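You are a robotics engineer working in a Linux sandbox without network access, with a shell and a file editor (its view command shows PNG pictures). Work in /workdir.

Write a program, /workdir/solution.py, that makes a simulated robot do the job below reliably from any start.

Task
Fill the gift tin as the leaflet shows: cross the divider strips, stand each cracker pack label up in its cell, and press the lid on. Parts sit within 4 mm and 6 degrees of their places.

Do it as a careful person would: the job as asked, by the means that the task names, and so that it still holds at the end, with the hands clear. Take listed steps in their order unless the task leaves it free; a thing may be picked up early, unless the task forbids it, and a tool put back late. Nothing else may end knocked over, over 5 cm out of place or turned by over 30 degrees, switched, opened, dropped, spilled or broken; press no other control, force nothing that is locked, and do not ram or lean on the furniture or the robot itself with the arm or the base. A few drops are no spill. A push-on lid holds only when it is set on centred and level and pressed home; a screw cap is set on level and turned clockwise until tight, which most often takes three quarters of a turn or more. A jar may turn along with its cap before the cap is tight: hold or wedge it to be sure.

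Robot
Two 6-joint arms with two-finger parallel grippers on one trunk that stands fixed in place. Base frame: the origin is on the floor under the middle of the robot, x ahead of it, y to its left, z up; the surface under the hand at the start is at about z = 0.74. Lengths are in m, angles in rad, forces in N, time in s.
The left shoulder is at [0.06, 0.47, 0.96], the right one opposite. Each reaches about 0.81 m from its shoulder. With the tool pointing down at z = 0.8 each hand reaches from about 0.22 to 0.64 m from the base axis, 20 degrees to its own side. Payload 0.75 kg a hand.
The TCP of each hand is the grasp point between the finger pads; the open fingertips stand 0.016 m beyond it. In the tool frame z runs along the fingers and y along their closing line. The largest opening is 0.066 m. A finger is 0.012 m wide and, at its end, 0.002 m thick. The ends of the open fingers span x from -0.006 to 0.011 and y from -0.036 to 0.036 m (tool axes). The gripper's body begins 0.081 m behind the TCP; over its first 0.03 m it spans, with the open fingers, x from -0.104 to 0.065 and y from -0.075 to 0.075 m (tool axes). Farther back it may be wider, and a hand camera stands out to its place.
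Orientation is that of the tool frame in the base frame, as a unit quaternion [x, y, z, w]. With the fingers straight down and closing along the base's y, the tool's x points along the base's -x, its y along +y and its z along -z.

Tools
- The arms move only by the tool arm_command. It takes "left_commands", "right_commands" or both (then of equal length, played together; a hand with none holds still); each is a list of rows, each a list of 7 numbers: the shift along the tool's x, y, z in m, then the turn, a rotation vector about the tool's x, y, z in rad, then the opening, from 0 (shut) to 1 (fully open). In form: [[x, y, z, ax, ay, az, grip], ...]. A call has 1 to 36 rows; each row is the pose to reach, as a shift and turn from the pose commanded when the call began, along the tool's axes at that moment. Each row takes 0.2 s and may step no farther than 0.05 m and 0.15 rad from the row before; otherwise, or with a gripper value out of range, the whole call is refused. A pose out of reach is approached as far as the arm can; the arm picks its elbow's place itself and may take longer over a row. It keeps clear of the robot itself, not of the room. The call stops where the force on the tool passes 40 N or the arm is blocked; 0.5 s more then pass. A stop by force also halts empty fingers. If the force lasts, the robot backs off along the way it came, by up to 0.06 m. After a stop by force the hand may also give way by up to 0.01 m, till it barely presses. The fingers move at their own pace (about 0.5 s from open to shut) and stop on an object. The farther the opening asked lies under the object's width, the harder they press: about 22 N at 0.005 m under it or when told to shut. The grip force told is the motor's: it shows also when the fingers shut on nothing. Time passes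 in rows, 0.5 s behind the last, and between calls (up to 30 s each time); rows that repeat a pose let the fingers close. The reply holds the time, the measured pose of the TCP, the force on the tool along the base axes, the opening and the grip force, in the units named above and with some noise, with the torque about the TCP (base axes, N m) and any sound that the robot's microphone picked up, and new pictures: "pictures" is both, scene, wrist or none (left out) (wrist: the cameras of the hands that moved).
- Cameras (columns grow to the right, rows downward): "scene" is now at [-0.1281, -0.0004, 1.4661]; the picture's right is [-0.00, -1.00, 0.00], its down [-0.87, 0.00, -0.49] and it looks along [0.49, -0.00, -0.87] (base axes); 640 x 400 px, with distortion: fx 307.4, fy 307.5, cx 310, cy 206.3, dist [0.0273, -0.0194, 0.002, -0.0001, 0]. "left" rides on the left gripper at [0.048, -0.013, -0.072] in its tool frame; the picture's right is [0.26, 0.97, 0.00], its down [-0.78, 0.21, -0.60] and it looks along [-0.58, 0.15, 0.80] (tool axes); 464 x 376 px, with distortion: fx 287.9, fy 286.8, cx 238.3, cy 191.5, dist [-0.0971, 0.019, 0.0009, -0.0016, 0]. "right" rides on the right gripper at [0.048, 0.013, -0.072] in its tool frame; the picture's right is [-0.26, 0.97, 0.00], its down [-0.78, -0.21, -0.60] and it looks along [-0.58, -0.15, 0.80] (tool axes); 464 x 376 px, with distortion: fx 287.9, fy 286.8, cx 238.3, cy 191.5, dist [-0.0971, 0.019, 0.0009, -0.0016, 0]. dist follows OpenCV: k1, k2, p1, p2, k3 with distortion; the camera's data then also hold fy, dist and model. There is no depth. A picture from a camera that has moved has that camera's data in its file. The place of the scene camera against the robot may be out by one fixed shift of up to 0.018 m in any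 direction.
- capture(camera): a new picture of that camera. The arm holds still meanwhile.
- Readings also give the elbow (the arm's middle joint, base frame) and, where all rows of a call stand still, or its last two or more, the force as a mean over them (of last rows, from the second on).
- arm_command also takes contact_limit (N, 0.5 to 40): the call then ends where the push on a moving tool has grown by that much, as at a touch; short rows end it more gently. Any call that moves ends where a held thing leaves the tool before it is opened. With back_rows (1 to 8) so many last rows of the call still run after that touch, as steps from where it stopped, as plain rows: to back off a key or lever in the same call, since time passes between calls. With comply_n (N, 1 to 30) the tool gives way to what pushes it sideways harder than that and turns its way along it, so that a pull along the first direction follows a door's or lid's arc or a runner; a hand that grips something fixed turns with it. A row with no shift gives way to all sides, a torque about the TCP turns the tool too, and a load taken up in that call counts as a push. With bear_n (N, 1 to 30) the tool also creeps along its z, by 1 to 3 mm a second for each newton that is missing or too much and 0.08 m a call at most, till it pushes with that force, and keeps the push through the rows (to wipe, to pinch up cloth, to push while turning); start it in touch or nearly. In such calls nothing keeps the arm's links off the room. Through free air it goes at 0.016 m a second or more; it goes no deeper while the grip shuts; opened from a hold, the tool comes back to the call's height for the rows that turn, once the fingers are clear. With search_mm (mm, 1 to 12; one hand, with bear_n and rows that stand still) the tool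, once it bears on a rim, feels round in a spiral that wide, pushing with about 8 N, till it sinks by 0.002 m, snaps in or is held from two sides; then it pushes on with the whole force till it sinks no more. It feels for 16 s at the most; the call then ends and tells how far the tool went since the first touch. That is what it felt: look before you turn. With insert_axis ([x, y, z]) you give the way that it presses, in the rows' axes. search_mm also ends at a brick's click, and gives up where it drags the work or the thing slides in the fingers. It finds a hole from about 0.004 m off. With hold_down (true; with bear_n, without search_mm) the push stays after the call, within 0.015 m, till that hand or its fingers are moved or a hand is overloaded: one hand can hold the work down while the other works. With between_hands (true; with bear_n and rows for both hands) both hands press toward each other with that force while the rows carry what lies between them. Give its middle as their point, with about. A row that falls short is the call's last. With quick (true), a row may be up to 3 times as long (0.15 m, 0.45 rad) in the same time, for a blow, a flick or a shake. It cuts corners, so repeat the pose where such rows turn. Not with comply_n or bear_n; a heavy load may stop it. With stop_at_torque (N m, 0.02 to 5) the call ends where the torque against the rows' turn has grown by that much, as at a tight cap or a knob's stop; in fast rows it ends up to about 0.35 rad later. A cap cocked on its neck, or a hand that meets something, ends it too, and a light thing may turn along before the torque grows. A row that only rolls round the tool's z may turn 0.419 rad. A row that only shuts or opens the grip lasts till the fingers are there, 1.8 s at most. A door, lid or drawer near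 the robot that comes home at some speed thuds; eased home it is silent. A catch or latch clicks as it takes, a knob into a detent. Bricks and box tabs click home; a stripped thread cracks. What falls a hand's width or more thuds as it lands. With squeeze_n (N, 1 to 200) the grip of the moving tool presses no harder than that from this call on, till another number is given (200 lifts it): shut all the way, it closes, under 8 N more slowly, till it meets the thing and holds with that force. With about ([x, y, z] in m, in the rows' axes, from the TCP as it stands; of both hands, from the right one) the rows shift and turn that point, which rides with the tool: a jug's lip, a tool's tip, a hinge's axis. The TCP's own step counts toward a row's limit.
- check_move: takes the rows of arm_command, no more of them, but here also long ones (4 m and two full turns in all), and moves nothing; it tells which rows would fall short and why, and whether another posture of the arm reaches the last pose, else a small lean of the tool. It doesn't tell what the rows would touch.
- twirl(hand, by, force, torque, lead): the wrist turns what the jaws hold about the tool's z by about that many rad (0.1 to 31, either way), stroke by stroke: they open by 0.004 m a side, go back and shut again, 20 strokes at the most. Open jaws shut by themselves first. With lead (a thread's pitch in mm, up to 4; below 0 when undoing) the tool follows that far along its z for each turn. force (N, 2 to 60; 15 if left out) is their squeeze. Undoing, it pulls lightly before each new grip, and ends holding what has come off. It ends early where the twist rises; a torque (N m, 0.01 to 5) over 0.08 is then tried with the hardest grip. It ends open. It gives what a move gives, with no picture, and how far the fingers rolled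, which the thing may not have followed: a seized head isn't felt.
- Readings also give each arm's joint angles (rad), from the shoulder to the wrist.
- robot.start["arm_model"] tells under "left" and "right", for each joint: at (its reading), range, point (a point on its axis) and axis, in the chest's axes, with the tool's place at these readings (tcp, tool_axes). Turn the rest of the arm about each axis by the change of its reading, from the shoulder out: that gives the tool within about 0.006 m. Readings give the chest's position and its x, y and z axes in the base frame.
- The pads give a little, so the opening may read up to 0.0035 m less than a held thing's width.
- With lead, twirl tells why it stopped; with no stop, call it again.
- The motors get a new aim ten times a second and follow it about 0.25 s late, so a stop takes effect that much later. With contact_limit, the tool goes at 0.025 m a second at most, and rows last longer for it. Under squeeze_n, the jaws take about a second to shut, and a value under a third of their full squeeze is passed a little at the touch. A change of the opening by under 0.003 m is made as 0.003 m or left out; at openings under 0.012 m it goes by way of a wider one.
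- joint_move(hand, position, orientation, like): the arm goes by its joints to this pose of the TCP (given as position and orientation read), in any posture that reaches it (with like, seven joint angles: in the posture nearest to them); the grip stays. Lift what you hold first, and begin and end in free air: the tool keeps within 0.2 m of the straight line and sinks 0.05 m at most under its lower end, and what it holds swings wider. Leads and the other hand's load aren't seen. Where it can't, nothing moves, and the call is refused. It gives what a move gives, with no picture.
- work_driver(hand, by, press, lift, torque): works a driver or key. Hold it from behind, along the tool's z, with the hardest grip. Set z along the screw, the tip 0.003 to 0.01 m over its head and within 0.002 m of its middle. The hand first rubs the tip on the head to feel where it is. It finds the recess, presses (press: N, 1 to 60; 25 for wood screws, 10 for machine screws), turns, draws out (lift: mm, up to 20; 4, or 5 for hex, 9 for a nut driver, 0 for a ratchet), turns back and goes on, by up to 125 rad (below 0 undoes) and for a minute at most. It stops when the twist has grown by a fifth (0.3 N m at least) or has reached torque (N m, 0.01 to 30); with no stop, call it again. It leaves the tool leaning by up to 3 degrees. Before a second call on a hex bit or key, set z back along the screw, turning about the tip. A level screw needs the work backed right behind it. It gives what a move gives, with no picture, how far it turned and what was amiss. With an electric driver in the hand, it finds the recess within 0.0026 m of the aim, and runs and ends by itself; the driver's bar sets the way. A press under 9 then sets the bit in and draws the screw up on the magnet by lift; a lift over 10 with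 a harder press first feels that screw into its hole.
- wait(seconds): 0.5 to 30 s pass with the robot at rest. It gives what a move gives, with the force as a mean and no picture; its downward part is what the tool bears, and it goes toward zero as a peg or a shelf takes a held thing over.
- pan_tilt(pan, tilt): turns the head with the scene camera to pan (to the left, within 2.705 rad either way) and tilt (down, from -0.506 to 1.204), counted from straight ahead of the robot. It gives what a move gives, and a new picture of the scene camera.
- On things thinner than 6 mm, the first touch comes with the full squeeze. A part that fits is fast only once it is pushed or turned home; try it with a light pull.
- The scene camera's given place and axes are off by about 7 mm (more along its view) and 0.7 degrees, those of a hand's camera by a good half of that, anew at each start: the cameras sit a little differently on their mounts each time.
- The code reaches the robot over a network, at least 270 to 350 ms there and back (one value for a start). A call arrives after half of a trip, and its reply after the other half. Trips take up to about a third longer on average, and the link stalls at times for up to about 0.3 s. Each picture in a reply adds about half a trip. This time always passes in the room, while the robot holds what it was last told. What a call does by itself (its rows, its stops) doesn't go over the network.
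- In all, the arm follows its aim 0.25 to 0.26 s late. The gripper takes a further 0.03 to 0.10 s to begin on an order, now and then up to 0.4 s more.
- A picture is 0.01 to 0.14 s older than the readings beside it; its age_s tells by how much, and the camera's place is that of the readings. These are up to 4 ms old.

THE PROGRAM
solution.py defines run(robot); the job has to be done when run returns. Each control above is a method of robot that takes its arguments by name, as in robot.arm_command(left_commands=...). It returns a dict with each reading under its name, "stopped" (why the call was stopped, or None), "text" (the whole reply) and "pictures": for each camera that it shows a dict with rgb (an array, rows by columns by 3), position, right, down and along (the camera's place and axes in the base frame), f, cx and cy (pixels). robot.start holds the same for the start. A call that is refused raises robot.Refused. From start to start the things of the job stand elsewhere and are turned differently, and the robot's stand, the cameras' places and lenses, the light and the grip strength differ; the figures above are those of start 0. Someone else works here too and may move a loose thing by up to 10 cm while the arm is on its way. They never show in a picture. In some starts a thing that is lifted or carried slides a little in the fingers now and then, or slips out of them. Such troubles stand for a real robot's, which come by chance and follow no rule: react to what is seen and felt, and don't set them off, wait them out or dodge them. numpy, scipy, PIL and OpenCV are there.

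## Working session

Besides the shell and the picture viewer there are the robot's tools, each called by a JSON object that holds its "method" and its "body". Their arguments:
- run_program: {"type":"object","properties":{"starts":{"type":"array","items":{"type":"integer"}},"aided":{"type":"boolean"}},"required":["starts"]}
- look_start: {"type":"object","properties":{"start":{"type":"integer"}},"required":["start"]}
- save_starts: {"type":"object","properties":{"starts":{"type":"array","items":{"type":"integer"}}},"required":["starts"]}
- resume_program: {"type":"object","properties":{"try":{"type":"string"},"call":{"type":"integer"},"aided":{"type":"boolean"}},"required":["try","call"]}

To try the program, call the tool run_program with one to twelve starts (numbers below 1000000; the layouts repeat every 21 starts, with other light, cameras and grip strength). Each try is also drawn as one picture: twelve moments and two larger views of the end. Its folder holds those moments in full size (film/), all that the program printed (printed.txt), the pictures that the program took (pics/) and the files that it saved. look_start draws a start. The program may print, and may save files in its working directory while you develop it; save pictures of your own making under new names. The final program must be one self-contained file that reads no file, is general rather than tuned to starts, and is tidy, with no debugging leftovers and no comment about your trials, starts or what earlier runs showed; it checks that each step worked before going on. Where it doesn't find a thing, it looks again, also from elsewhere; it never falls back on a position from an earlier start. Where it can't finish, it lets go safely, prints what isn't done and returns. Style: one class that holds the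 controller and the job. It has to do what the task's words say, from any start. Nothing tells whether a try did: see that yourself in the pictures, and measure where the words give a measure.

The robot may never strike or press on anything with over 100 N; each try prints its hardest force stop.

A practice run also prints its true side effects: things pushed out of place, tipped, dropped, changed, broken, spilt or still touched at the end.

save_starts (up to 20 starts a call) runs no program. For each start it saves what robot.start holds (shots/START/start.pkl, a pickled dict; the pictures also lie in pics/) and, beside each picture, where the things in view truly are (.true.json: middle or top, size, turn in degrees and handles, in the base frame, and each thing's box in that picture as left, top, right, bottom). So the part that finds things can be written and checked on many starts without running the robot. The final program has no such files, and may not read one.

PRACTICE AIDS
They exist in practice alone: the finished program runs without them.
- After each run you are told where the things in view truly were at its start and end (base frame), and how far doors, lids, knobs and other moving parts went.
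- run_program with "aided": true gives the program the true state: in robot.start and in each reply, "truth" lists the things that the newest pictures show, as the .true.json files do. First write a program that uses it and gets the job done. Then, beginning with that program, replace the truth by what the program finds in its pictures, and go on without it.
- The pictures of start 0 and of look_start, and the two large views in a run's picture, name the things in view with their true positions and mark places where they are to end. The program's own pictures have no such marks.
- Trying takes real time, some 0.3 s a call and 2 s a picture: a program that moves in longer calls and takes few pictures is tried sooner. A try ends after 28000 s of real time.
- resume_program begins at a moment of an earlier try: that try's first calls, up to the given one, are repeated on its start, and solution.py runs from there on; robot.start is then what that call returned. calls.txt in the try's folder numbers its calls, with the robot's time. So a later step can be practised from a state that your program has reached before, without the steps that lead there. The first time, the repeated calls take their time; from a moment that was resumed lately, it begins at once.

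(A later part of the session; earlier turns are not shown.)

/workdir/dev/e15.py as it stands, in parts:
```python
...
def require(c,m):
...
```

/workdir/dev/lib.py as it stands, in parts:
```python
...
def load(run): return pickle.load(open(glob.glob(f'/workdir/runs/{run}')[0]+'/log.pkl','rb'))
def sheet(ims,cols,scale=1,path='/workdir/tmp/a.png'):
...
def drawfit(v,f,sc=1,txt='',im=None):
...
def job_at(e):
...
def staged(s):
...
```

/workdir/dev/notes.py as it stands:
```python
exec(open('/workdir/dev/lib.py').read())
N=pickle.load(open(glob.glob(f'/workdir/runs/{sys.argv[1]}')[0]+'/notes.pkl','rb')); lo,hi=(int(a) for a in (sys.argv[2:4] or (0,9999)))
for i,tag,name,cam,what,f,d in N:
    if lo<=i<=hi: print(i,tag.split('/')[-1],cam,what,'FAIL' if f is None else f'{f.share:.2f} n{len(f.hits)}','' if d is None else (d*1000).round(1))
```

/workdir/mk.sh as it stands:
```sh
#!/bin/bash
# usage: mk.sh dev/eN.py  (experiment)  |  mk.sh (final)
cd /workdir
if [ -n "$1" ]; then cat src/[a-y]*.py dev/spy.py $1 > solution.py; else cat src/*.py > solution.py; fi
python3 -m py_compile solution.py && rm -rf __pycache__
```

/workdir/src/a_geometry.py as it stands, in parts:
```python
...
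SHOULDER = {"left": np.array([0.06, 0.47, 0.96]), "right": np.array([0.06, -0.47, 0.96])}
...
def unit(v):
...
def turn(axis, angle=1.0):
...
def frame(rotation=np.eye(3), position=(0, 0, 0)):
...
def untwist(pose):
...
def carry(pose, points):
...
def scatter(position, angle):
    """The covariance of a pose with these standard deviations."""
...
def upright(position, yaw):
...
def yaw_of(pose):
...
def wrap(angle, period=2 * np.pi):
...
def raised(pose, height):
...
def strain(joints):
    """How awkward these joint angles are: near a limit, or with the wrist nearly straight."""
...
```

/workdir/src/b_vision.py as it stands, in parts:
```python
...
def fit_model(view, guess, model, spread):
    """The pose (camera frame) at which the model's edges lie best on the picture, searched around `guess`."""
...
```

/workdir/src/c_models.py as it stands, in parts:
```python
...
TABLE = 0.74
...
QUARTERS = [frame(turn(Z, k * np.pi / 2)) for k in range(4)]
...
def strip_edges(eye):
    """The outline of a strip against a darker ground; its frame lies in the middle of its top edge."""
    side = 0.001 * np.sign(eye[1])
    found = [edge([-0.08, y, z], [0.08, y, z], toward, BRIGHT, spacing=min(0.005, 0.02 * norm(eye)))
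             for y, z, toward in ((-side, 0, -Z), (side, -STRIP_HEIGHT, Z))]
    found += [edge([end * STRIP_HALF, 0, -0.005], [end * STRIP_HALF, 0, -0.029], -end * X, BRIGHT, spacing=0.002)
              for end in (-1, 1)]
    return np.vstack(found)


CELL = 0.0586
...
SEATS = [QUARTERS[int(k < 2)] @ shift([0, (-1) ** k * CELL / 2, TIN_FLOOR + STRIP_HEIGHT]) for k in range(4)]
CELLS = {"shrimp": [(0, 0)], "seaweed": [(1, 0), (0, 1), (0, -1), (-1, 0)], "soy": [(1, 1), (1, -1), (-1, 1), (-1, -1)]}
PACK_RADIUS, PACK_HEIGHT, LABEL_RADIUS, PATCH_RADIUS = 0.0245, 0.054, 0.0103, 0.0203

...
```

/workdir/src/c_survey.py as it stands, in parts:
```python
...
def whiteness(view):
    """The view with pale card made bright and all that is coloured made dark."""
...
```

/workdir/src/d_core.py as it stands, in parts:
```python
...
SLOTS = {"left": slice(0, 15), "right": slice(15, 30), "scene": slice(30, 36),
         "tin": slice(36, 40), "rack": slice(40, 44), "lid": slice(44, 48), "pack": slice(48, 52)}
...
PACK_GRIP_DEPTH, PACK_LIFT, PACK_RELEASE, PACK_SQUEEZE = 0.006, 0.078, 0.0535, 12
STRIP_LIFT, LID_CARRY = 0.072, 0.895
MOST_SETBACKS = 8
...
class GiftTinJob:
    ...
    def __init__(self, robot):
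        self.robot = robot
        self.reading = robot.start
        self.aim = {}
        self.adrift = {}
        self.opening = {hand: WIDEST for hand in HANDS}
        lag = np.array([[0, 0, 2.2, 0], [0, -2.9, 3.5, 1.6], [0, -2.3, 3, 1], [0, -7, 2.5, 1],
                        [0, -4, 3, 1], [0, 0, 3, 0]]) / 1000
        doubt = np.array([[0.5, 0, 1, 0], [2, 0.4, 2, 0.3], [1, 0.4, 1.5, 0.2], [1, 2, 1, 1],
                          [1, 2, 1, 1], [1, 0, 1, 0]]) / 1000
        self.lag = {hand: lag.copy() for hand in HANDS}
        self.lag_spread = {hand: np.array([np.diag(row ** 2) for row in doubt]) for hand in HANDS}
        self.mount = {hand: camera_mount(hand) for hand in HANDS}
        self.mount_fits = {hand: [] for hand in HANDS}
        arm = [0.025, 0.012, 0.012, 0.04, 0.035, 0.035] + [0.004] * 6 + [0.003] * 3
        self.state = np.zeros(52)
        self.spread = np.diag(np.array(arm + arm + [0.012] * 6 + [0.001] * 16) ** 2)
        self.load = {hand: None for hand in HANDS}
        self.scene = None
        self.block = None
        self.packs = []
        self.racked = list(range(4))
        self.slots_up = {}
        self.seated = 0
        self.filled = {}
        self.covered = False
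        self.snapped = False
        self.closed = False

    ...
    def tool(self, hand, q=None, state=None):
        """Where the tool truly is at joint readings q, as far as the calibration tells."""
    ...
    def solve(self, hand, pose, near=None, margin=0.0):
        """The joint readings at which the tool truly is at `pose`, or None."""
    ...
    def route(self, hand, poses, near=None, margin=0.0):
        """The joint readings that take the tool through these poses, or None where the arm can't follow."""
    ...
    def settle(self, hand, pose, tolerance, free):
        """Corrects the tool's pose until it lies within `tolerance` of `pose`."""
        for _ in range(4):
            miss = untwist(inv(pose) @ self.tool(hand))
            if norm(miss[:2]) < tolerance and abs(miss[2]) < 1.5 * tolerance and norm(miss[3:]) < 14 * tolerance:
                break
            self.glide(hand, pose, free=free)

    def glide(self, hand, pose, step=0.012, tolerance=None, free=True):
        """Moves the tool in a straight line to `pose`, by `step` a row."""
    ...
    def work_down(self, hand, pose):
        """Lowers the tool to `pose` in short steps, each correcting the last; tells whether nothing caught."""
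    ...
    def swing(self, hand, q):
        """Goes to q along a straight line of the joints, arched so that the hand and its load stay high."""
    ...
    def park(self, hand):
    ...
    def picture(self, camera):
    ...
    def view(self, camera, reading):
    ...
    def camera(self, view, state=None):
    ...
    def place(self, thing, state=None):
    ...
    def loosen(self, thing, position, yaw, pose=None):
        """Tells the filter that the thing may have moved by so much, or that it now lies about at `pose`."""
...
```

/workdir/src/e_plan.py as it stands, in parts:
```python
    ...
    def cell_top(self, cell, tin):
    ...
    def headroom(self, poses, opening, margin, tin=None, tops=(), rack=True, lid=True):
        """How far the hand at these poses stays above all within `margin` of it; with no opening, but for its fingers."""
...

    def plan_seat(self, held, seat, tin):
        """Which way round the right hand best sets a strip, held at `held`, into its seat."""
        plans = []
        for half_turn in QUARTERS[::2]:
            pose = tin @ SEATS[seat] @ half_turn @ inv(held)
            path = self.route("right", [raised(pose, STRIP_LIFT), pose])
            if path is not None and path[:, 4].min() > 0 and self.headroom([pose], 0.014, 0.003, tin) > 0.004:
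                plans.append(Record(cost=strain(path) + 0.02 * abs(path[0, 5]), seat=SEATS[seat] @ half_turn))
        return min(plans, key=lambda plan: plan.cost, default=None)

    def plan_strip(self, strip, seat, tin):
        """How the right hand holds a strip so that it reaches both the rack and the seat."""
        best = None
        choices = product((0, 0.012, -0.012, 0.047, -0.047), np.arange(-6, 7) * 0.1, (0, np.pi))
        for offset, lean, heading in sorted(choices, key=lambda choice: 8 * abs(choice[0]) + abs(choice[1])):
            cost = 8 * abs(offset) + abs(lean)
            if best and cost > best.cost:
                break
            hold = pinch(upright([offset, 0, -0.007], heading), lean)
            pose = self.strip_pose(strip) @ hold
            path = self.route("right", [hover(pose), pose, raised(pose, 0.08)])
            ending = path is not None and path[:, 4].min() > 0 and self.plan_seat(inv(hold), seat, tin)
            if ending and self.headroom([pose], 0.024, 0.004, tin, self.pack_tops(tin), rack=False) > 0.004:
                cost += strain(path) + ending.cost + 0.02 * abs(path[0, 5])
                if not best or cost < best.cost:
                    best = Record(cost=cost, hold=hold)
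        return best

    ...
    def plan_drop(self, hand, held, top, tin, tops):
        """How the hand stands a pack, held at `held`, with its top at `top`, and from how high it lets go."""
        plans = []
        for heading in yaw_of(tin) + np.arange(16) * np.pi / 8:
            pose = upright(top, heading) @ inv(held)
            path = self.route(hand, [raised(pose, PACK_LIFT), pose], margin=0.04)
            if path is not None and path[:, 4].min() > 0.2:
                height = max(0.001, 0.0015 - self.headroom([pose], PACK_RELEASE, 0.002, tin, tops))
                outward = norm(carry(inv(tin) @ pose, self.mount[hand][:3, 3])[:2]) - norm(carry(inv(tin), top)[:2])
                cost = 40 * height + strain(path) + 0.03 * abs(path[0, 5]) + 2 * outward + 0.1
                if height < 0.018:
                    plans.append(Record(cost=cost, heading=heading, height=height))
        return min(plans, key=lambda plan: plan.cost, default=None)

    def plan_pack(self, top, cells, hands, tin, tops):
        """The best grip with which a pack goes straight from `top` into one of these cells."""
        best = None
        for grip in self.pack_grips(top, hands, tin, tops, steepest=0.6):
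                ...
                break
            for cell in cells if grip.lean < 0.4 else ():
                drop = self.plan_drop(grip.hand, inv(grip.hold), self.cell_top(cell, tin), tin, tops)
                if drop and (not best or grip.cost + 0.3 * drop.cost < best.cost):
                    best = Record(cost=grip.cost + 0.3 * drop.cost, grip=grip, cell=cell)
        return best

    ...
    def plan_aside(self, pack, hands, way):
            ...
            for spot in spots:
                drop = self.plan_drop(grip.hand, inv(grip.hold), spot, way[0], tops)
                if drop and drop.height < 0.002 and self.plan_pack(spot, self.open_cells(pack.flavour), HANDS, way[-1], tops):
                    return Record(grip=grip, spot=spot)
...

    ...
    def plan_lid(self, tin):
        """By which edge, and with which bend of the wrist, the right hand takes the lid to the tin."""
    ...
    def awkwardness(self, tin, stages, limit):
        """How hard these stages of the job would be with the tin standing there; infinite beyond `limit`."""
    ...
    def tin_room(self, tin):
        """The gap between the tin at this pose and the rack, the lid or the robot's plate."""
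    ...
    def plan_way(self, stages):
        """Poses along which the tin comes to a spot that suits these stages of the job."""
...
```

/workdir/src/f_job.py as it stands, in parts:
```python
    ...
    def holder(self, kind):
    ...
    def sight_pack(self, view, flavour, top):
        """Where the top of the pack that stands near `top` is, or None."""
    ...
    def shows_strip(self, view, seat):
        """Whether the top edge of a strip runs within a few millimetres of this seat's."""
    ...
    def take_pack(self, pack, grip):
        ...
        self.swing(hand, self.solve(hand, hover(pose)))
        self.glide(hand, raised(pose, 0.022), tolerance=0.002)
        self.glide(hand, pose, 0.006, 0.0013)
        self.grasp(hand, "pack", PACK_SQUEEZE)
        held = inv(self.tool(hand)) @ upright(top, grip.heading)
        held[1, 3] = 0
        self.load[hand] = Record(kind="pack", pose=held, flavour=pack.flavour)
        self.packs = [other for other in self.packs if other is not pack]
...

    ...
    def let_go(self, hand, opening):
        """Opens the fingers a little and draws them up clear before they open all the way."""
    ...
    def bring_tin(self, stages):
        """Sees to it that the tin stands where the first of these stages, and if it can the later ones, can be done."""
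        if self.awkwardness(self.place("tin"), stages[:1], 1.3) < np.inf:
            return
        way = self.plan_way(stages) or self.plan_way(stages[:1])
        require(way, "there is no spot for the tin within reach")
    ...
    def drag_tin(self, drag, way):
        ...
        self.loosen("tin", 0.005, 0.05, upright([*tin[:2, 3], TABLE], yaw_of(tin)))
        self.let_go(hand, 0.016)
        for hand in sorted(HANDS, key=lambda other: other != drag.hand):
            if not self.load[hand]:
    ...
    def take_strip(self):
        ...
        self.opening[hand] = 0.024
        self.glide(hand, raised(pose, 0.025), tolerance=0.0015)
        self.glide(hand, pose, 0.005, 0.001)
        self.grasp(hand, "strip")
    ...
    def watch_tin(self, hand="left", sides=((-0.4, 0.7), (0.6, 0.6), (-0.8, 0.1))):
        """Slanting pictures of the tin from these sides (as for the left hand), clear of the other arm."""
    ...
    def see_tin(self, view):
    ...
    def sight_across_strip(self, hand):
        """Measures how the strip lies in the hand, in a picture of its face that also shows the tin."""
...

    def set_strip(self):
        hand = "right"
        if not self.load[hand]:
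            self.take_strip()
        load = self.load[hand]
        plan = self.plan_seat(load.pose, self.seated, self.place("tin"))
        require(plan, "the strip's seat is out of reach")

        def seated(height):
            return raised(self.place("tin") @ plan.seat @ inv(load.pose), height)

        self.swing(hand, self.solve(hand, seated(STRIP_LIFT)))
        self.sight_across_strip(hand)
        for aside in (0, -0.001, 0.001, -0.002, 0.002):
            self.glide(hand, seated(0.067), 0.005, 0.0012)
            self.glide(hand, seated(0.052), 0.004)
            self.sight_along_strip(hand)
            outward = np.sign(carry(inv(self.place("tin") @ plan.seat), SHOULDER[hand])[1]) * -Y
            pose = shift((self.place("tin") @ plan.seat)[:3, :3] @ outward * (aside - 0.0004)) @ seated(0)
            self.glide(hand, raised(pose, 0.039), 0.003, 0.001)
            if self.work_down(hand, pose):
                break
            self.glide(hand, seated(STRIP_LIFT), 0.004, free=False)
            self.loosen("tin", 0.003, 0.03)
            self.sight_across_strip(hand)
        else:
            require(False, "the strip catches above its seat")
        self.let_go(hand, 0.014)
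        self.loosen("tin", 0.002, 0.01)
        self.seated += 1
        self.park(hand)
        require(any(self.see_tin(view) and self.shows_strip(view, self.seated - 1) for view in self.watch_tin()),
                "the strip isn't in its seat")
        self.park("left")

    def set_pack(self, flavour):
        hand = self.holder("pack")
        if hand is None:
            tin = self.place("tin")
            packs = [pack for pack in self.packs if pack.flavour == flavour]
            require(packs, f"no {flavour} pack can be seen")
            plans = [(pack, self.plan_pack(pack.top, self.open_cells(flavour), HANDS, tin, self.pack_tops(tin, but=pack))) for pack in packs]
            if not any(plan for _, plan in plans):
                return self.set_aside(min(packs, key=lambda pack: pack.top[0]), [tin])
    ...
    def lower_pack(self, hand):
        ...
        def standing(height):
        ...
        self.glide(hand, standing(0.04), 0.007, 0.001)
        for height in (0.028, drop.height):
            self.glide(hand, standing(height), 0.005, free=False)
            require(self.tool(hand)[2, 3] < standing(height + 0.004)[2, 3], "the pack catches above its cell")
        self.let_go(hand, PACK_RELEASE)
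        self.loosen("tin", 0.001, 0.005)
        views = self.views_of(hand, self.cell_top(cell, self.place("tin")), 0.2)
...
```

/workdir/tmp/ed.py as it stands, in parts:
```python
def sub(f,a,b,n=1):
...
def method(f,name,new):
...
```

```bash
cd /workdir && cat > tmp/r.py <<'E'
exec(open('/workdir/dev/lib.py').read())
for run in sys.argv[1:]:
    L=load(run)
    for i,e in enumerate(L[:-1]):
        if e['tag'].endswith('lower_pack/let_go/squeeze'):
            j=job_at(L[i-1]); h=j.holder('pack'); T=j.place('tin'); P=inv(T)@j.tool(h)@j.load[h].pose; c=carry(P,[0,0,-.027]); cell=np.rint(c[:2]/CELL)
            j2=job_at(e); d=(j2.tool(h)-j.tool(h))[:3,3]
            k=next(k for k in range(i,len(L)) if L[k]['o'].get('pictures')); tr=L[k]['o']['truth']; G=[t for t in tr if 'gift' in t['name']][0]; G=upright(G['centre'],wrap(np.radians(G['yaw']),np.pi/2))
            p=min((carry(inv(G),t['centre']) for t in tr if 'pack' in t['name']),key=lambda p:norm(p[:2]-cell*CELL))
            print(run[4:],i,h[0],cell.astype(int),'bel',((c[:2]-cell*CELL)*1e3).round(1),'h %.1f'%(c[2]*1e3-31),'open-move',(d*1e3).round(1),'true',((p[:2]-cell*CELL)*1e3).round(1),'camdir',unit((inv(T)@j.tool(h))[:2,0]).round(1))
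E
python3 tmp/r.py 030_start2 030_start3 030_start7; python3 dev/mv.py 030_start0 148 157 right | cut -c1-90; python3 dev/st.py 030_start0 145 157 | cut -c1-170
```

```text
start2 201 l [0 0] bel [-0.6  0.6] h 0.8 open-move [ 0.4 -0.1  0.2] true [-1.  0.] camdir [-0.4  0.9]
start2 245 l [1 0] bel [ 0.5 -0.3] h 0.7 open-move [ 0.   0.1 -0. ] true [-0.6 -1. ] camdir [-0.9  0.4]
start2 262 l [ 0 -1] bel [0.2 1.1] h 0.9 open-move [ 0.6 -0.4  1.3] true [1.  1.6] camdir [0.4 0.9]
start2 280 l [0 1] bel [ 0.2 -1. ] h 0.5 open-move [-0.1 -0.1  0. ] true [ 0.  -3.6] camdir [-0.4 -0.9]
start2 300 l [-1  0] bel [ 0.8 -0.4] h 1.8 open-move [-0. -0. -0.] true [ 1.6 -2. ] camdir [ 0.9 -0.4]
start2 329 l [-1  1] bel [0.3 0.3] h 6.1 open-move [-0.1 -0.1  0.2] true [0.6 0.4] camdir [-0.7  0.7]
start2 352 l [1 1] bel [ 0.7 -0.3] h 7.6 open-move [ 0.1 -0.  -0.3] true [0.4 0.4] camdir [0.7 0.7]
start2 371 l [-1 -1] bel [0.1 0.5] h 14.6 open-move [ 0.  -0.1 -1.3] true [ 1.6 -1.4] camdir [0.7 0.7]
start2 389 l [ 1 -1] bel [ 1.3 -0.4] h 12.1 open-move [0.2 0.2 0.1] true [ 0.4 -0.4] camdir [-0.7  0.7]
start3 223 l [0 0] bel [ 0.2 -0.3] h 0.6 open-move [ 0.2 -0.3 -0.1] true [0. 0.] camdir [-0.4  0.9]
start3 265 l [1 0] bel [ 0.9 -0.1] h 2.0 open-move [-0.7  0.3 -0.6] true [-1.6  1. ] camdir [-0.9  0.4]
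start3 284 l [ 0 -1] bel [0.3 0. ] h 0.9 open-move [ 0.2 -0.3 -0.6] true [1.  0.6] camdir [0.4 0.9]
start3 303 l [0 1] bel [-0.5  0.8] h 0.4 open-move [ 0.3 -0.4  0.1] true [-1.  -0.6] camdir [-0.4 -0.9]
start3 338 l [-1  0] bel [-0.5 -0.2] h -0.1 open-move [ 0.3 -0.3  0.1] true [ 0.6 -1. ] camdir [ 0.9 -0.4]
start3 362 l [-1  1] bel [-0.4  1.5] h 6.0 open-move [-0.  -0.2  0.1] true [-2.4  0.4] camdir [-0.7  0.7]
start3 382 r [1 1] bel [ 0.3 -0.3] h 11.0 open-move [-0.8 -0.7 -3.1] true [-2.6 -2.6] camdir [-0.7 -0.7]
start3 405 l [-1 -1] bel [-0.4  1.2] h 13.4 open-move [0. 0. 0.] true [-0.4  0.6] camdir [0.7 0.7]
start3 423 l [ 1 -1] bel [-0.9  1.3] h 7.5 open-move [ 0.1  0.1 -0.5] true [-3.6  1.6] camdir [-0.7  0.7]
start7 270 l [0 0] bel [ 0.5 -0.1] h 0.7 open-move [0.3 0.2 0.2] true [0. 0.] camdir [-0.4  0.9]
start7 288 l [ 0 -1] bel [0.2 0.2] h 0.5 open-move [ 0.3 -0.9  0.5] true [1.  1.6] camdir [-0.  1.]
start7 307 l [1 0] bel [-0.5 -0. ] h 0.5 open-move [0.2 0.1 0.2] true [-1.6 -0. ] camdir [-0.9  0.4]
start7 327 r [-1  0] bel [-1.4  1.5] h 0.3 open-move [0.  0.  0.1] true [0.5 1. ] camdir [0.9 0.4]
start7 349 l [0 1] bel [0.5 0.1] h 0.6 open-move [-0.5  0.8 -0.1] true [-1.  -1.6] camdir [-0.4 -0.9]
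start7 368 l [-1 -1] bel [0.1 0.2] h 17.9 open-move [ 0.5 -0.8 -0. ] true [ 1.6 -0.4] camdir [0.7 0.7]
start7 388 l [1 1] bel [-0.8  0.2] h 14.6 open-move [ 0.1 -0.1  0.2] true [-2.6 -0.6] camdir [-0.7 -0.7]
start7 409 l [-1  1] bel [0.1 0.5] h 16.4 open-move [-0.1 -0.3  0.3] true [-2.4 -1.7] camdir [-0.7 -0.7]
start7 431 r [ 1 -1] bel [0.6 1.5] h 8.3 open-move [-0.9  0.3 -0.1] true [-1.6  2.6] camdir [-0.7 -0.7]
148 _strip/sight_along_strip capt [328.  17. 837.] 0.0013 [4. 8. 2.]  [gift ti [0.295, 0.0
149 ext_step/set_strip/glide arm_ [328.  16. 825.] 0.0013 [ -9. -16.  -1.] 
150 set_strip/glide/glide arm_ [329.  18. 824.] 0.0013 [ -8. -14.   0.] 
151 set_strip/glide/glide arm_ [329.  17. 824.] 0.0013 [-4. -8. -0.] 
152 set_strip/glide/glide arm_ [328.  17. 823.] 0.0013 [-4. -9.  0.] 
153 set_strip/glide/glide arm_ [328.  17. 822.] 0.0013 [-10. -18.  -0.] 
154 et_strip/work_down/glide arm_ [328.  17. 821.] 0.0013 [-3. -8.  3.] 
155 et_strip/work_down/glide arm_ [328.  17. 820.] 0.0013 [ 6. 10.  7.] 
156 ext_step/set_strip/glide arm_ [323.  17. 851.] 0.0013 [ 4.  8. -1.] 
157 t_across_strip/watch_tin capt [323.  17. 851.] 0.0013 [ 4.  8. -1.]  [gift ti [0.299, 
145 across_strip/watch_tin seat1 bel x -0.1 y -0.2 h 72.9 yaw -0.0 pitch  0.2 roll  0.2 F[-3. -4. -1.]  TRUE x  1.0 y -0.7 h 72.0 yaw  0.0 tilt90
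146 t_step/set_strip/glide seat1 bel x -0.6 y  0.5 h 65.9 yaw  0.1 pitch  0.3 roll -0.1 F[5. 7. 0.]
147 t_step/set_strip/glide seat1 bel x  1.0 y -1.6 h 56.1 yaw  0.2 pitch -0.2 roll -0.0 F[4. 8. 2.]
148 trip/sight_along_strip seat1 bel x -0.6 y -1.5 h 56.3 yaw  0.2 pitch -0.2 roll -0.0 F[4. 8. 2.]  TRUE x  1.0 y -0.7 h 55.0 yaw  0.0 tilt90
149 t_step/set_strip/glide seat1 bel x -0.7 y -1.6 h 43.9 yaw  0.1 pitch -0.2 roll  0.2 F[ -9. -16.  -1.]
150 set_strip/glide/glide  seat1 bel x  0.5 y -2.4 h 43.4 yaw -0.0 pitch -0.4 roll  0.3 F[ -8. -14.   0.]
151 set_strip/glide/glide  seat1 bel x  0.4 y -2.3 h 42.5 yaw -0.0 pitch -0.3 roll  0.4 F[-4. -8. -0.]
152 set_strip/glide/glide  seat1 bel x -0.4 y -1.6 h 42.0 yaw -0.2 pitch -0.1 roll  0.3 F[-4. -9.  0.]
153 set_strip/glide/glide  seat1 bel x -0.5 y -1.3 h 41.4 yaw -0.2 pitch -0.1 roll  0.2 F[-10. -18.  -0.]
154 _strip/work_down/glide seat1 bel x -0.0 y -1.4 h 39.8 yaw -0.2 pitch -0.3 roll  0.3 F[-3. -8.  3.]
155 _strip/work_down/glide seat1 bel x -0.1 y -1.1 h 38.6 yaw -0.3 pitch -0.4 roll  0.3 F[ 6. 10.  7.]
156 t_step/set_strip/glide seat1 bel x -0.1 y  3.4 h 69.7 yaw  0.2 pitch  0.3 roll -0.2 F[ 4.  8. -1.]
157 across_strip/watch_tin seat1 bel x -0.1 y  3.4 h 69.7 yaw  0.2 pitch  0.3 roll -0.2 F[ 4.  8. -1.]  TRUE x -0.4 y  7.3 h 69.0 yaw -1.0 tilt89
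```

```bash
cd /workdir && python3 dev/notes.py 030_start0 140 190; python3 - <<'E'
exec(open('/workdir/dev/lib.py').read())
L=load('030_start0'); N=pickle.load(open(f'/workdir/runs/030_start0/notes.pkl','rb')); ims=[]
for i in (145,148,157):
    e=L[i]; c=list(e['o']['pictures'])[0]; j=job_at(e); v=j.view(c,e['o']); im=None
    for n in N:
        if n[0]==i and n[5] is not None and n[3]==c: im=drawfit(v,n[5],1.5,str(i),im)
    ims.append(im if im is not None else drawfit(v,None,1.5))
sheet(ims,3)
E
```

```text
145 watch_tin left tin 0.80 n86 
145 watch_tin left right 0.88 n80 [-0.4  0.2  0.4  3.8  0.   1.2]
148 sight_along_strip right right FAIL [ 0.  0.  0. -0.  0. -0.]
148 sight_along_strip right tin 0.70 n56 
157 watch_tin left tin FAIL 
163 look_over scene lid 0.99 n136 
163 look_over scene tin 0.87 n159 
163 look_over scene rack 0.98 n58 
165 study_tin left tin 0.98 n126 
169 study_tin left tin 0.93 n144 
174 watch_tin left tin 0.80 n86 
174 watch_tin left right 0.95 n80 [ 1.1  0.3 -0.9  5.  80.5  2.1]
179 sight_along_strip right right FAIL [ 0.  0.  0. -0. -0.  0.]
179 sight_along_strip right tin 0.80 n54 
```

View /workdir/tmp/a.png

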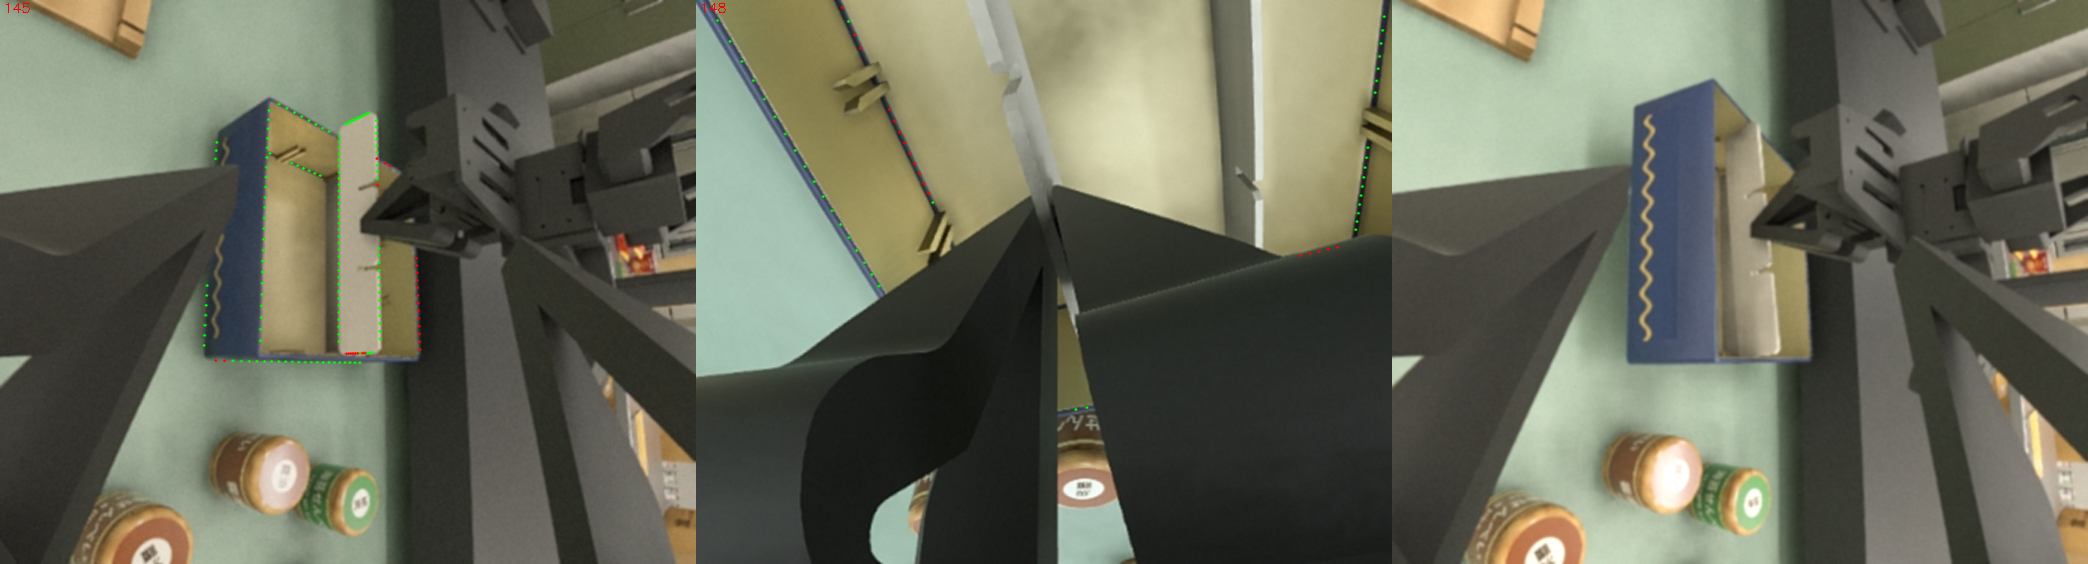

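```bash
cd /workdir && cat > tmp/r.py <<'E'
exec(open('/workdir/dev/lib.py').read())
ims=[]
for run in ('030_start0','030_start1','030_start2','030_start3','030_start7'):
    N=pickle.load(open(f'/workdir/runs/{run}/notes.pkl','rb')); L=load(run)
    for i,tag,name,cam,what,f,d in N:
        if name=='see_load' and 'along' in tag:
            e=L[i]; j=job_at(e); v=j.view(cam,e['o']); w=whiteness(v)
            g=fit_model(w,inv(j.camera(v))@j.tool(cam)@j.load[cam].pose,strip_edges,scatter([0.0005]*3,[0.004,0.003,0.012]))
            print(run[4:],i,round(g.share,2),len(g.hits),(untwist(inv(inv(j.camera(v))@j.tool(cam)@j.load[cam].pose)@g.pose)*1e3).round(1))
            if f is None and len(ims)<8:
                ims.append(np.hstack([drawfit(v,g,2,str(i))[:420,300:560],np.clip(cv2.resize(w.rgb,None,fx=2,fy=2),0,255).astype(np.uint8)[:420,300:560]]))
sheet(ims,3)
E
python3 tmp/r.py
```

```text
start0 114 0.67 92 [ -0.   -0.    0.4 -12.8  -0.2  -2.1]
start0 148 0.33 91 [ -0.    0.4   0.3  -5.2   0.  -22.1]
start0 179 0.43 94 [  0.    0.2   0.2  -5.8   0.  -29.8]
start0 216 0.5 94 [  0.   -1.1   0.2   0.1  -0.3 -37.7]
start0 252 0.57 84 [ 0.  -0.6  0.6 14.4  0.6 -2.2]
start1 78 0.49 94 [-0.  -0.5  0.1 -5.5 -0.2  6.7]
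start1 112 0.59 88 [ 0.  -0.2  0.6 12.7  0.5  0.1]
start1 144 0.56 87 [  0.    0.4   0.6 -12.8  -0.6   5. ]
start1 177 0.6 87 [ 0.  -0.4  0.7 13.6  0.3  0.4]
start2 76 0.6 78 [ 0.  -0.1  0.5 13.4  0.2 -6.7]
start2 109 0.54 78 [ 0.   0.   0.4 12.3  0.1 -8.2]
start2 139 0.64 78 [ 0.  -0.7  0.4  8.9  0.  -5.2]
start2 171 0.64 77 [ 0.  -0.4  0.3  8.2  0.2  2.3]
start3 32 0.55 82 [-0.  -0.4  0.1  0.9  0.1  0. ]
start3 61 0.61 97 [ -0.   -0.7  -0.2 -10.4  -0.1  -3.2]
start3 90 0.75 96 [-0.   0.1 -0.1 -4.4 -0.   0.7]
start3 124 0.72 81 [-0.  -0.6  0.5  9.7  0.3  2. ]
start7 130 0.66 83 [ 0.   0.1  0.6 16.3  0.5 -2.6]
start7 163 0.52 84 [ 0.   0.4  0.5 14.5  0.6 -3.1]
start7 173 0.51 85 [ 0.   0.7  0.5 15.5  0.6 -0.3]
start7 203 0.55 83 [ 0.  -0.7  0.6 10.3  0.3  0.8]
start7 241 0.58 84 [ 0.  -0.5  0.4  8.3  0.1 -4.2]
```

View /workdir/tmp/a.png

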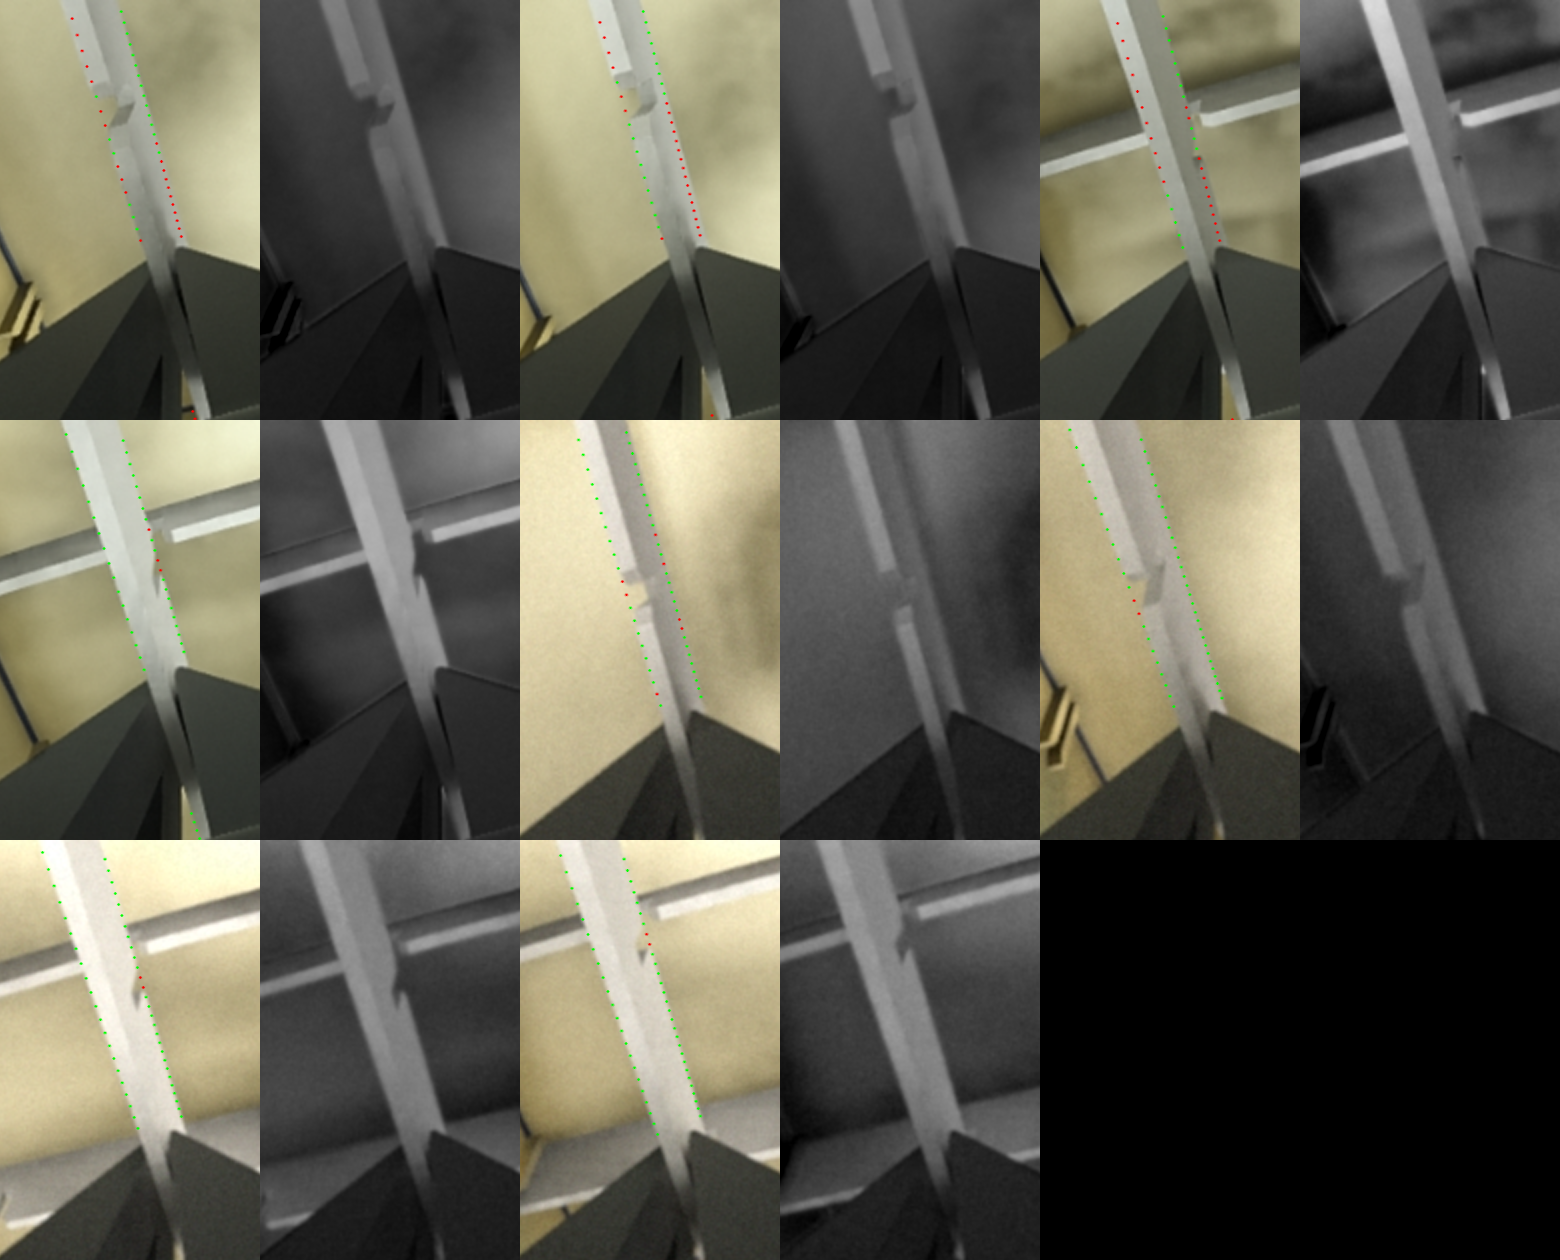

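```bash
cd /workdir && python3 - <<'E'
exec(open('/workdir/tmp/ed.py').read())
sub('c_models','0.0103, 0.0203','0.0102, 0.0200')
sub('c_models','spacing=min(0.005, 0.02 * norm(eye)))','spacing=0.005)')
sub('d_core','STRIP_LIFT, LID_CARRY = 0.072, 0.895','STRIP_GRIP_DEPTH, STRIP_LIFT, STRIP_ASKEW, LID_CARRY = 0.017, 0.072, 0.28, 0.895')
sub('d_core','''        self.block = None
''','''        self.block = None
        self.berth = None
''')
sub('d_core','''        for _ in range(4):
            miss = untwist(inv(pose) @ self.tool(hand))''','''        for _ in range(5):
            miss = untwist(inv(pose) @ self.tool(hand))''')
method('e_plan','plan_seat','''
    def plan_seat(self, held, seat, tin):
        """Which way round the right hand best sets a strip, held at `held`, into its seat."""
        plans = []
        for half_turn, askew in product(QUARTERS[::2], (STRIP_ASKEW, -STRIP_ASKEW)):
            pose, turned = (tin @ SEATS[seat] @ half_turn @ frame(turn(Z, angle)) @ inv(held) for angle in (0, askew))
            path = self.route("right", [raised(pose, STRIP_LIFT), raised(turned, STRIP_LIFT), pose], margin=0.02)
            if path is not None and path[:, 4].min() > 0 and self.headroom([pose], 0.014, 0.003, tin) > 0.004:
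                cost = strain(path) + 0.02 * np.abs(path[:, 5]).max()
                plans.append(Record(cost=cost, seat=SEATS[seat] @ half_turn, askew=askew))
        return min(plans, key=lambda plan: plan.cost, default=None)
''')
sub('e_plan','upright([offset, 0, -0.007], heading)','upright([offset, 0, -STRIP_GRIP_DEPTH], heading)')
sub('e_plan','height = max(0.001, 0.0015 - self.headroom','height = max(0.002, 0.0015 - self.headroom')
sub('e_plan','drop.height < 0.002 and','drop.height < 0.003 and')
sub('e_plan','''            for cell in cells if grip.lean < 0.4 else ():
                drop = self.plan_drop(grip.hand, inv(grip.hold), self.cell_top(cell, tin), tin, tops)
                if drop and (not best or grip.cost + 0.3 * drop.cost < best.cost):
                    best = Record(cost=grip.cost + 0.3 * drop.cost, grip=grip, cell=cell)''','''            for cell in cells if grip.lean < 0.4 else ():
                drop = self.plan_drop(grip.hand, inv(grip.hold), self.cell_top(cell, tin), tin, tops)
                if drop and (not best or grip.cost + drop.cost < best.cost):
                    best = Record(cost=grip.cost + drop.cost, grip=grip, cell=cell)''')
sub('e_plan','cost = 40 * height + strain','cost = 70 * height + strain')
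sub('f_job','''        self.glide(hand, raised(pose, 0.022), tolerance=0.002)
        self.glide(hand, pose, 0.006, 0.0013)
''','''        self.glide(hand, raised(pose, 0.022), tolerance=0.002)
        last = self.sight_pack(self.picture(hand), pack.flavour, top)
        require(last is not None and norm(last - top) < 0.005, f"a {pack.flavour} pack isn't where it was")
        top, pose = last, upright(last, grip.heading) @ grip.hold
        self.glide(hand, pose, 0.006, 0.0013)
''')
sub('f_job','''        if self.awkwardness(self.place("tin"), stages[:1], 1.3) < np.inf:
            return
''','''        tin = self.place("tin")
        berthed = self.berth is not None and norm((tin - self.berth)[:2, 3]) < 0.025
        if self.awkwardness(tin, stages[:1] if berthed else stages, 1.5 if berthed else 0.5) < np.inf:
            return
''')
sub('f_job','''        self.let_go(hand, 0.016)
''','''        self.berth = way[-1]
        self.let_go(hand, 0.016)
''')
method('f_job','sight_along_strip','')
method('f_job','set_strip','''
    def set_strip(self):
        """Brings the strip in askew, so that its ends pass the rim, then turns it straight and slides it down its guides."""
        hand = "right"
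        if not self.load[hand]:
            self.take_strip()
        load = self.load[hand]
        plan = self.plan_seat(load.pose, self.seated, self.place("tin"))
        require(plan, "the strip's seat is out of reach")

        def seated(height, askew=0.0, aside=0.0):
            seat = self.place("tin") @ plan.seat
            outward = -np.sign(carry(inv(seat), SHOULDER[hand])[1])
            return seat @ upright([0, outward * aside, height], askew) @ inv(load.pose)

        for aside in (-0.0004, -0.0014, 0.0006, -0.0024, 0.0016):
            self.swing(hand, self.solve(hand, seated(STRIP_LIFT)))
            self.sight_across_strip(hand)
            self.glide(hand, seated(0.068, plan.askew), 0.008, 0.0015)
            self.glide(hand, seated(0.05, plan.askew), 0.005, 0.001)
            self.glide(hand, seated(0.05), 0.005, free=False)
            self.loosen("tin", 0.002, 0.015)
            require(any(self.see_tin(self.picture(camera)) for camera in (hand, "left")), "the tin isn't where it was")
            self.glide(hand, seated(0.039, 0, aside), 0.003, 0.001)
            if self.work_down(hand, seated(0, 0, aside)):
                break
            for height, askew in ((0.05, 0), (0.05, plan.askew), (STRIP_LIFT, plan.askew)):
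                self.glide(hand, seated(height, askew), 0.004, free=False)
            self.loosen("tin", 0.004, 0.04)
        else:
            require(False, "the strip catches above its seat")
        self.let_go(hand, 0.014)
        self.loosen("tin", 0.002, 0.01)
        self.seated += 1
        self.park(hand)
        require(any(self.see_tin(view) and self.shows_strip(view, self.seated - 1) for view in self.watch_tin()),
                "the strip isn't in its seat")
        self.park("left")
''')
sub('f_job','''        self.glide(hand, raised(pose, 0.025), tolerance=0.0015)
        self.glide(hand, pose, 0.005, 0.001)''','''        self.glide(hand, raised(pose, 0.032), tolerance=0.0015)
        self.glide(hand, pose, 0.005, 0.001)''')
sub('f_job','''        for height in (0.028, drop.height):
            self.glide(hand, standing(height), 0.005, free=False)
            require(self.tool(hand)[2, 3] < standing(height + 0.004)[2, 3], "the pack catches above its cell")
''','''        for height in (0.028, drop.height):
            self.glide(hand, standing(height), 0.005, free=False)
            require(self.tool(hand)[2, 3] < standing(height + 0.004)[2, 3], "the pack catches above its cell")
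        self.settle(hand, standing(drop.height), 0.0008, free=False)
''')
E
./mk.sh dev/e15.py; cat > tmp/r.py <<'E'
exec(open('/workdir/dev/lib.py').read())
import time
for s in range(21):
    j=staged(s); t=time.time(); a=j.awkwardness(j.place('tin'),['strips','packs','lid'],.5)
    w=j.plan_way(['strips','packs','lid']); w2=w or j.plan_way(['strips'])
    g=w2[-1] if w2 else None
    print(s,a,bool(w),None if g is None else (g[:2,3].round(3),round(yaw_of(g),2),round(j.awkwardness(g,['strips'],3),2)),round(time.time()-t,1))
E
python3 tmp/r.py
```

```text
0 inf True (array([0.29, 0.01]), np.float64(0.0), np.float64(0.14)) 0.5
1 inf True (array([0.29, 0.01]), np.float64(0.0), np.float64(0.3)) 2.1
2 inf True (array([0.29, 0.01]), np.float64(0.0), np.float64(0.16)) 0.7
3 inf True (array([0.29, 0.01]), np.float64(0.0), np.float64(0.03)) 0.4
4 inf True (array([0.29, 0.01]), np.float64(0.0), np.float64(0.03)) 0.5
5 inf True (array([0.29, 0.01]), np.float64(-0.0), np.float64(0.07)) 0.5
6 inf True (array([0.29, 0.01]), np.float64(-0.0), np.float64(0.04)) 0.5
7 inf True (array([0.29, 0.01]), np.float64(-0.0), np.float64(0.03)) 0.5
8 inf True (array([0.29, 0.01]), np.float64(0.0), np.float64(0.03)) 0.5
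9 inf True (array([0.29, 0.01]), np.float64(0.0), np.float64(0.14)) 0.7
10 inf True (array([0.29, 0.01]), np.float64(-0.14), np.float64(0.04)) 2.4
11 inf True (array([0.29, 0.01]), np.float64(-0.0), np.float64(0.13)) 0.7
12 inf True (array([0.28, 0.01]), np.float64(0.0), np.float64(0.04)) 0.6
13 inf True (array([0.29, 0.01]), np.float64(0.0), np.float64(0.04)) 0.5
14 inf True (array([0.29, 0.01]), np.float64(-0.0), np.float64(0.03)) 0.5
15 inf True (array([0.29, 0.01]), np.float64(0.0), np.float64(0.17)) 0.6
16 inf False None 10.2
17 inf True (array([0.29, 0.01]), np.float64(0.0), np.float64(0.14)) 0.5
18 inf True (array([0.29, 0.01]), np.float64(0.0), np.float64(0.33)) 4.0
19 inf True (array([0.29, 0.01]), np.float64(0.0), np.float64(0.03)) 0.6
20 inf True (array([0.29, 0.01]), np.float64(-0.0), np.float64(0.04)) 0.6
```

```bash
cd /workdir && cat > tmp/r.py <<'E'
exec(open('/workdir/dev/lib.py').read())
for s in range(21):
    j=staged(s); print(s,*[(k,j.state[SLOTS[k]][[0,1,3]].round(2).tolist()) for k in ('tin','rack','lid')])
j=staged(16)
for spot in ((.295,.01,0),(.295,.07,0),(.31,.1,0),(.28,.05,0)):
    g=upright([*spot[:2],TABLE],spot[2]); print(spot,round(j.tin_room(g),3),[[ (p:=j.plan_strip(k,seat,g)) and round(p.cost,2) for k in range(4)] for seat in (0,2)],bool(j.plan_lid(g)),j.awkwardness(g,['packs'],9))
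E
python3 tmp/r.py; ls shots/16/pics
```

```text
0 ('tin', [0.52, 0.01, 0.03]) ('rack', [0.52, -0.17, -0.03]) ('lid', [0.39, -0.36, -0.44])
1 ('tin', [0.52, 0.04, 0.02]) ('rack', [0.55, -0.16, 0.03]) ('lid', [0.43, -0.35, 0.05])
2 ('tin', [0.48, 0.04, 0.0]) ('rack', [0.5, -0.14, 0.03]) ('lid', [0.52, -0.34, 0.14])
3 ('tin', [0.51, -0.07, 0.0]) ('rack', [0.43, -0.29, -0.02]) ('lid', [0.43, -0.49, 0.37])
4 ('tin', [0.56, -0.09, 0.02]) ('rack', [0.56, -0.27, 0.02]) ('lid', [0.49, -0.48, -0.17])
5 ('tin', [0.38, -0.0, -0.05]) ('rack', [0.52, -0.19, 0.07]) ('lid', [0.39, -0.39, 0.51])
6 ('tin', [0.51, 0.01, -0.02]) ('rack', [0.41, -0.17, 0.14]) ('lid', [0.44, -0.37, -0.21])
7 ('tin', [0.56, -0.07, -0.24]) ('rack', [0.5, -0.26, -0.02]) ('lid', [0.51, -0.46, 0.1])
8 ('tin', [0.52, -0.08, 0.09]) ('rack', [0.55, -0.26, -0.03]) ('lid', [0.4, -0.43, -0.07])
9 ('tin', [0.51, -0.07, 0.0]) ('rack', [0.56, -0.24, -0.02]) ('lid', [0.57, -0.43, 0.05])
10 ('tin', [0.5, -0.07, 0.05]) ('rack', [0.4, -0.25, 0.14]) ('lid', [0.46, -0.46, 0.14])
11 ('tin', [0.6, -0.13, -0.09]) ('rack', [0.61, -0.32, 0.03]) ('lid', [0.54, -0.5, 0.05])
12 ('tin', [0.53, 0.1, 0.0]) ('rack', [0.47, -0.15, -0.16]) ('lid', [0.58, -0.34, -0.05])
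13 ('tin', [0.47, 0.02, 0.03]) ('rack', [0.51, -0.17, 0.0]) ('lid', [0.39, -0.35, 0.03])
14 ('tin', [0.51, -0.08, -0.16]) ('rack', [0.47, -0.28, 0.16]) ('lid', [0.51, -0.47, 0.12])
15 ('tin', [0.6, -0.05, 0.0]) ('rack', [0.56, -0.22, 0.0]) ('lid', [0.48, -0.4, -0.17])
16 ('tin', [0.52, 0.14, 0.05]) ('rack', [0.42, -0.06, 0.21]) ('lid', [0.59, -0.29, 0.65])
17 ('tin', [0.48, -0.04, 0.02]) ('rack', [0.55, -0.23, -0.33]) ('lid', [0.45, -0.45, 0.07])
18 ('tin', [0.51, 0.03, 0.0]) ('rack', [0.53, -0.15, -0.1]) ('lid', [0.57, -0.35, -0.33])
19 ('tin', [0.51, -0.02, 0.0]) ('rack', [0.53, -0.21, 0.31]) ('lid', [0.48, -0.45, -0.54])
20 ('tin', [0.5, -0.06, -0.03]) ('rack', [0.46, -0.3, -0.31]) ('lid', [0.57, -0.49, 0.02])
(0.295, 0.01, 0) -0.05 [[np.float64(0.29), np.float64(0.02), np.float64(0.02), np.float64(0.02)], [np.float64(0.31), np.float64(0.04), np.float64(0.03), np.float64(0.03)]] True 0
(0.295, 0.07, 0) -0.016 [[np.float64(0.32), np.float64(0.12), np.float64(0.12), np.float64(0.12)], [np.float64(0.88), None, np.float64(0.77), np.float64(0.77)]] True 0
(0.31, 0.1, 0) 0.011 [[np.float64(1.01), np.float64(0.32), np.float64(0.32), np.float64(0.32)], [None, None, None, None]] True 0
(0.28, 0.05, 0) -0.032 [[np.float64(0.12), np.float64(0.02), np.float64(0.02), np.float64(0.02)], [np.float64(0.35), np.float64(0.34), np.float64(0.34), np.float64(0.33)]] True 0
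000_left.json
000_left.png
000_left.true.json
000_right.json
000_right.png
000_right.true.json
000_scene.json
000_scene.png
000_scene.true.json
```

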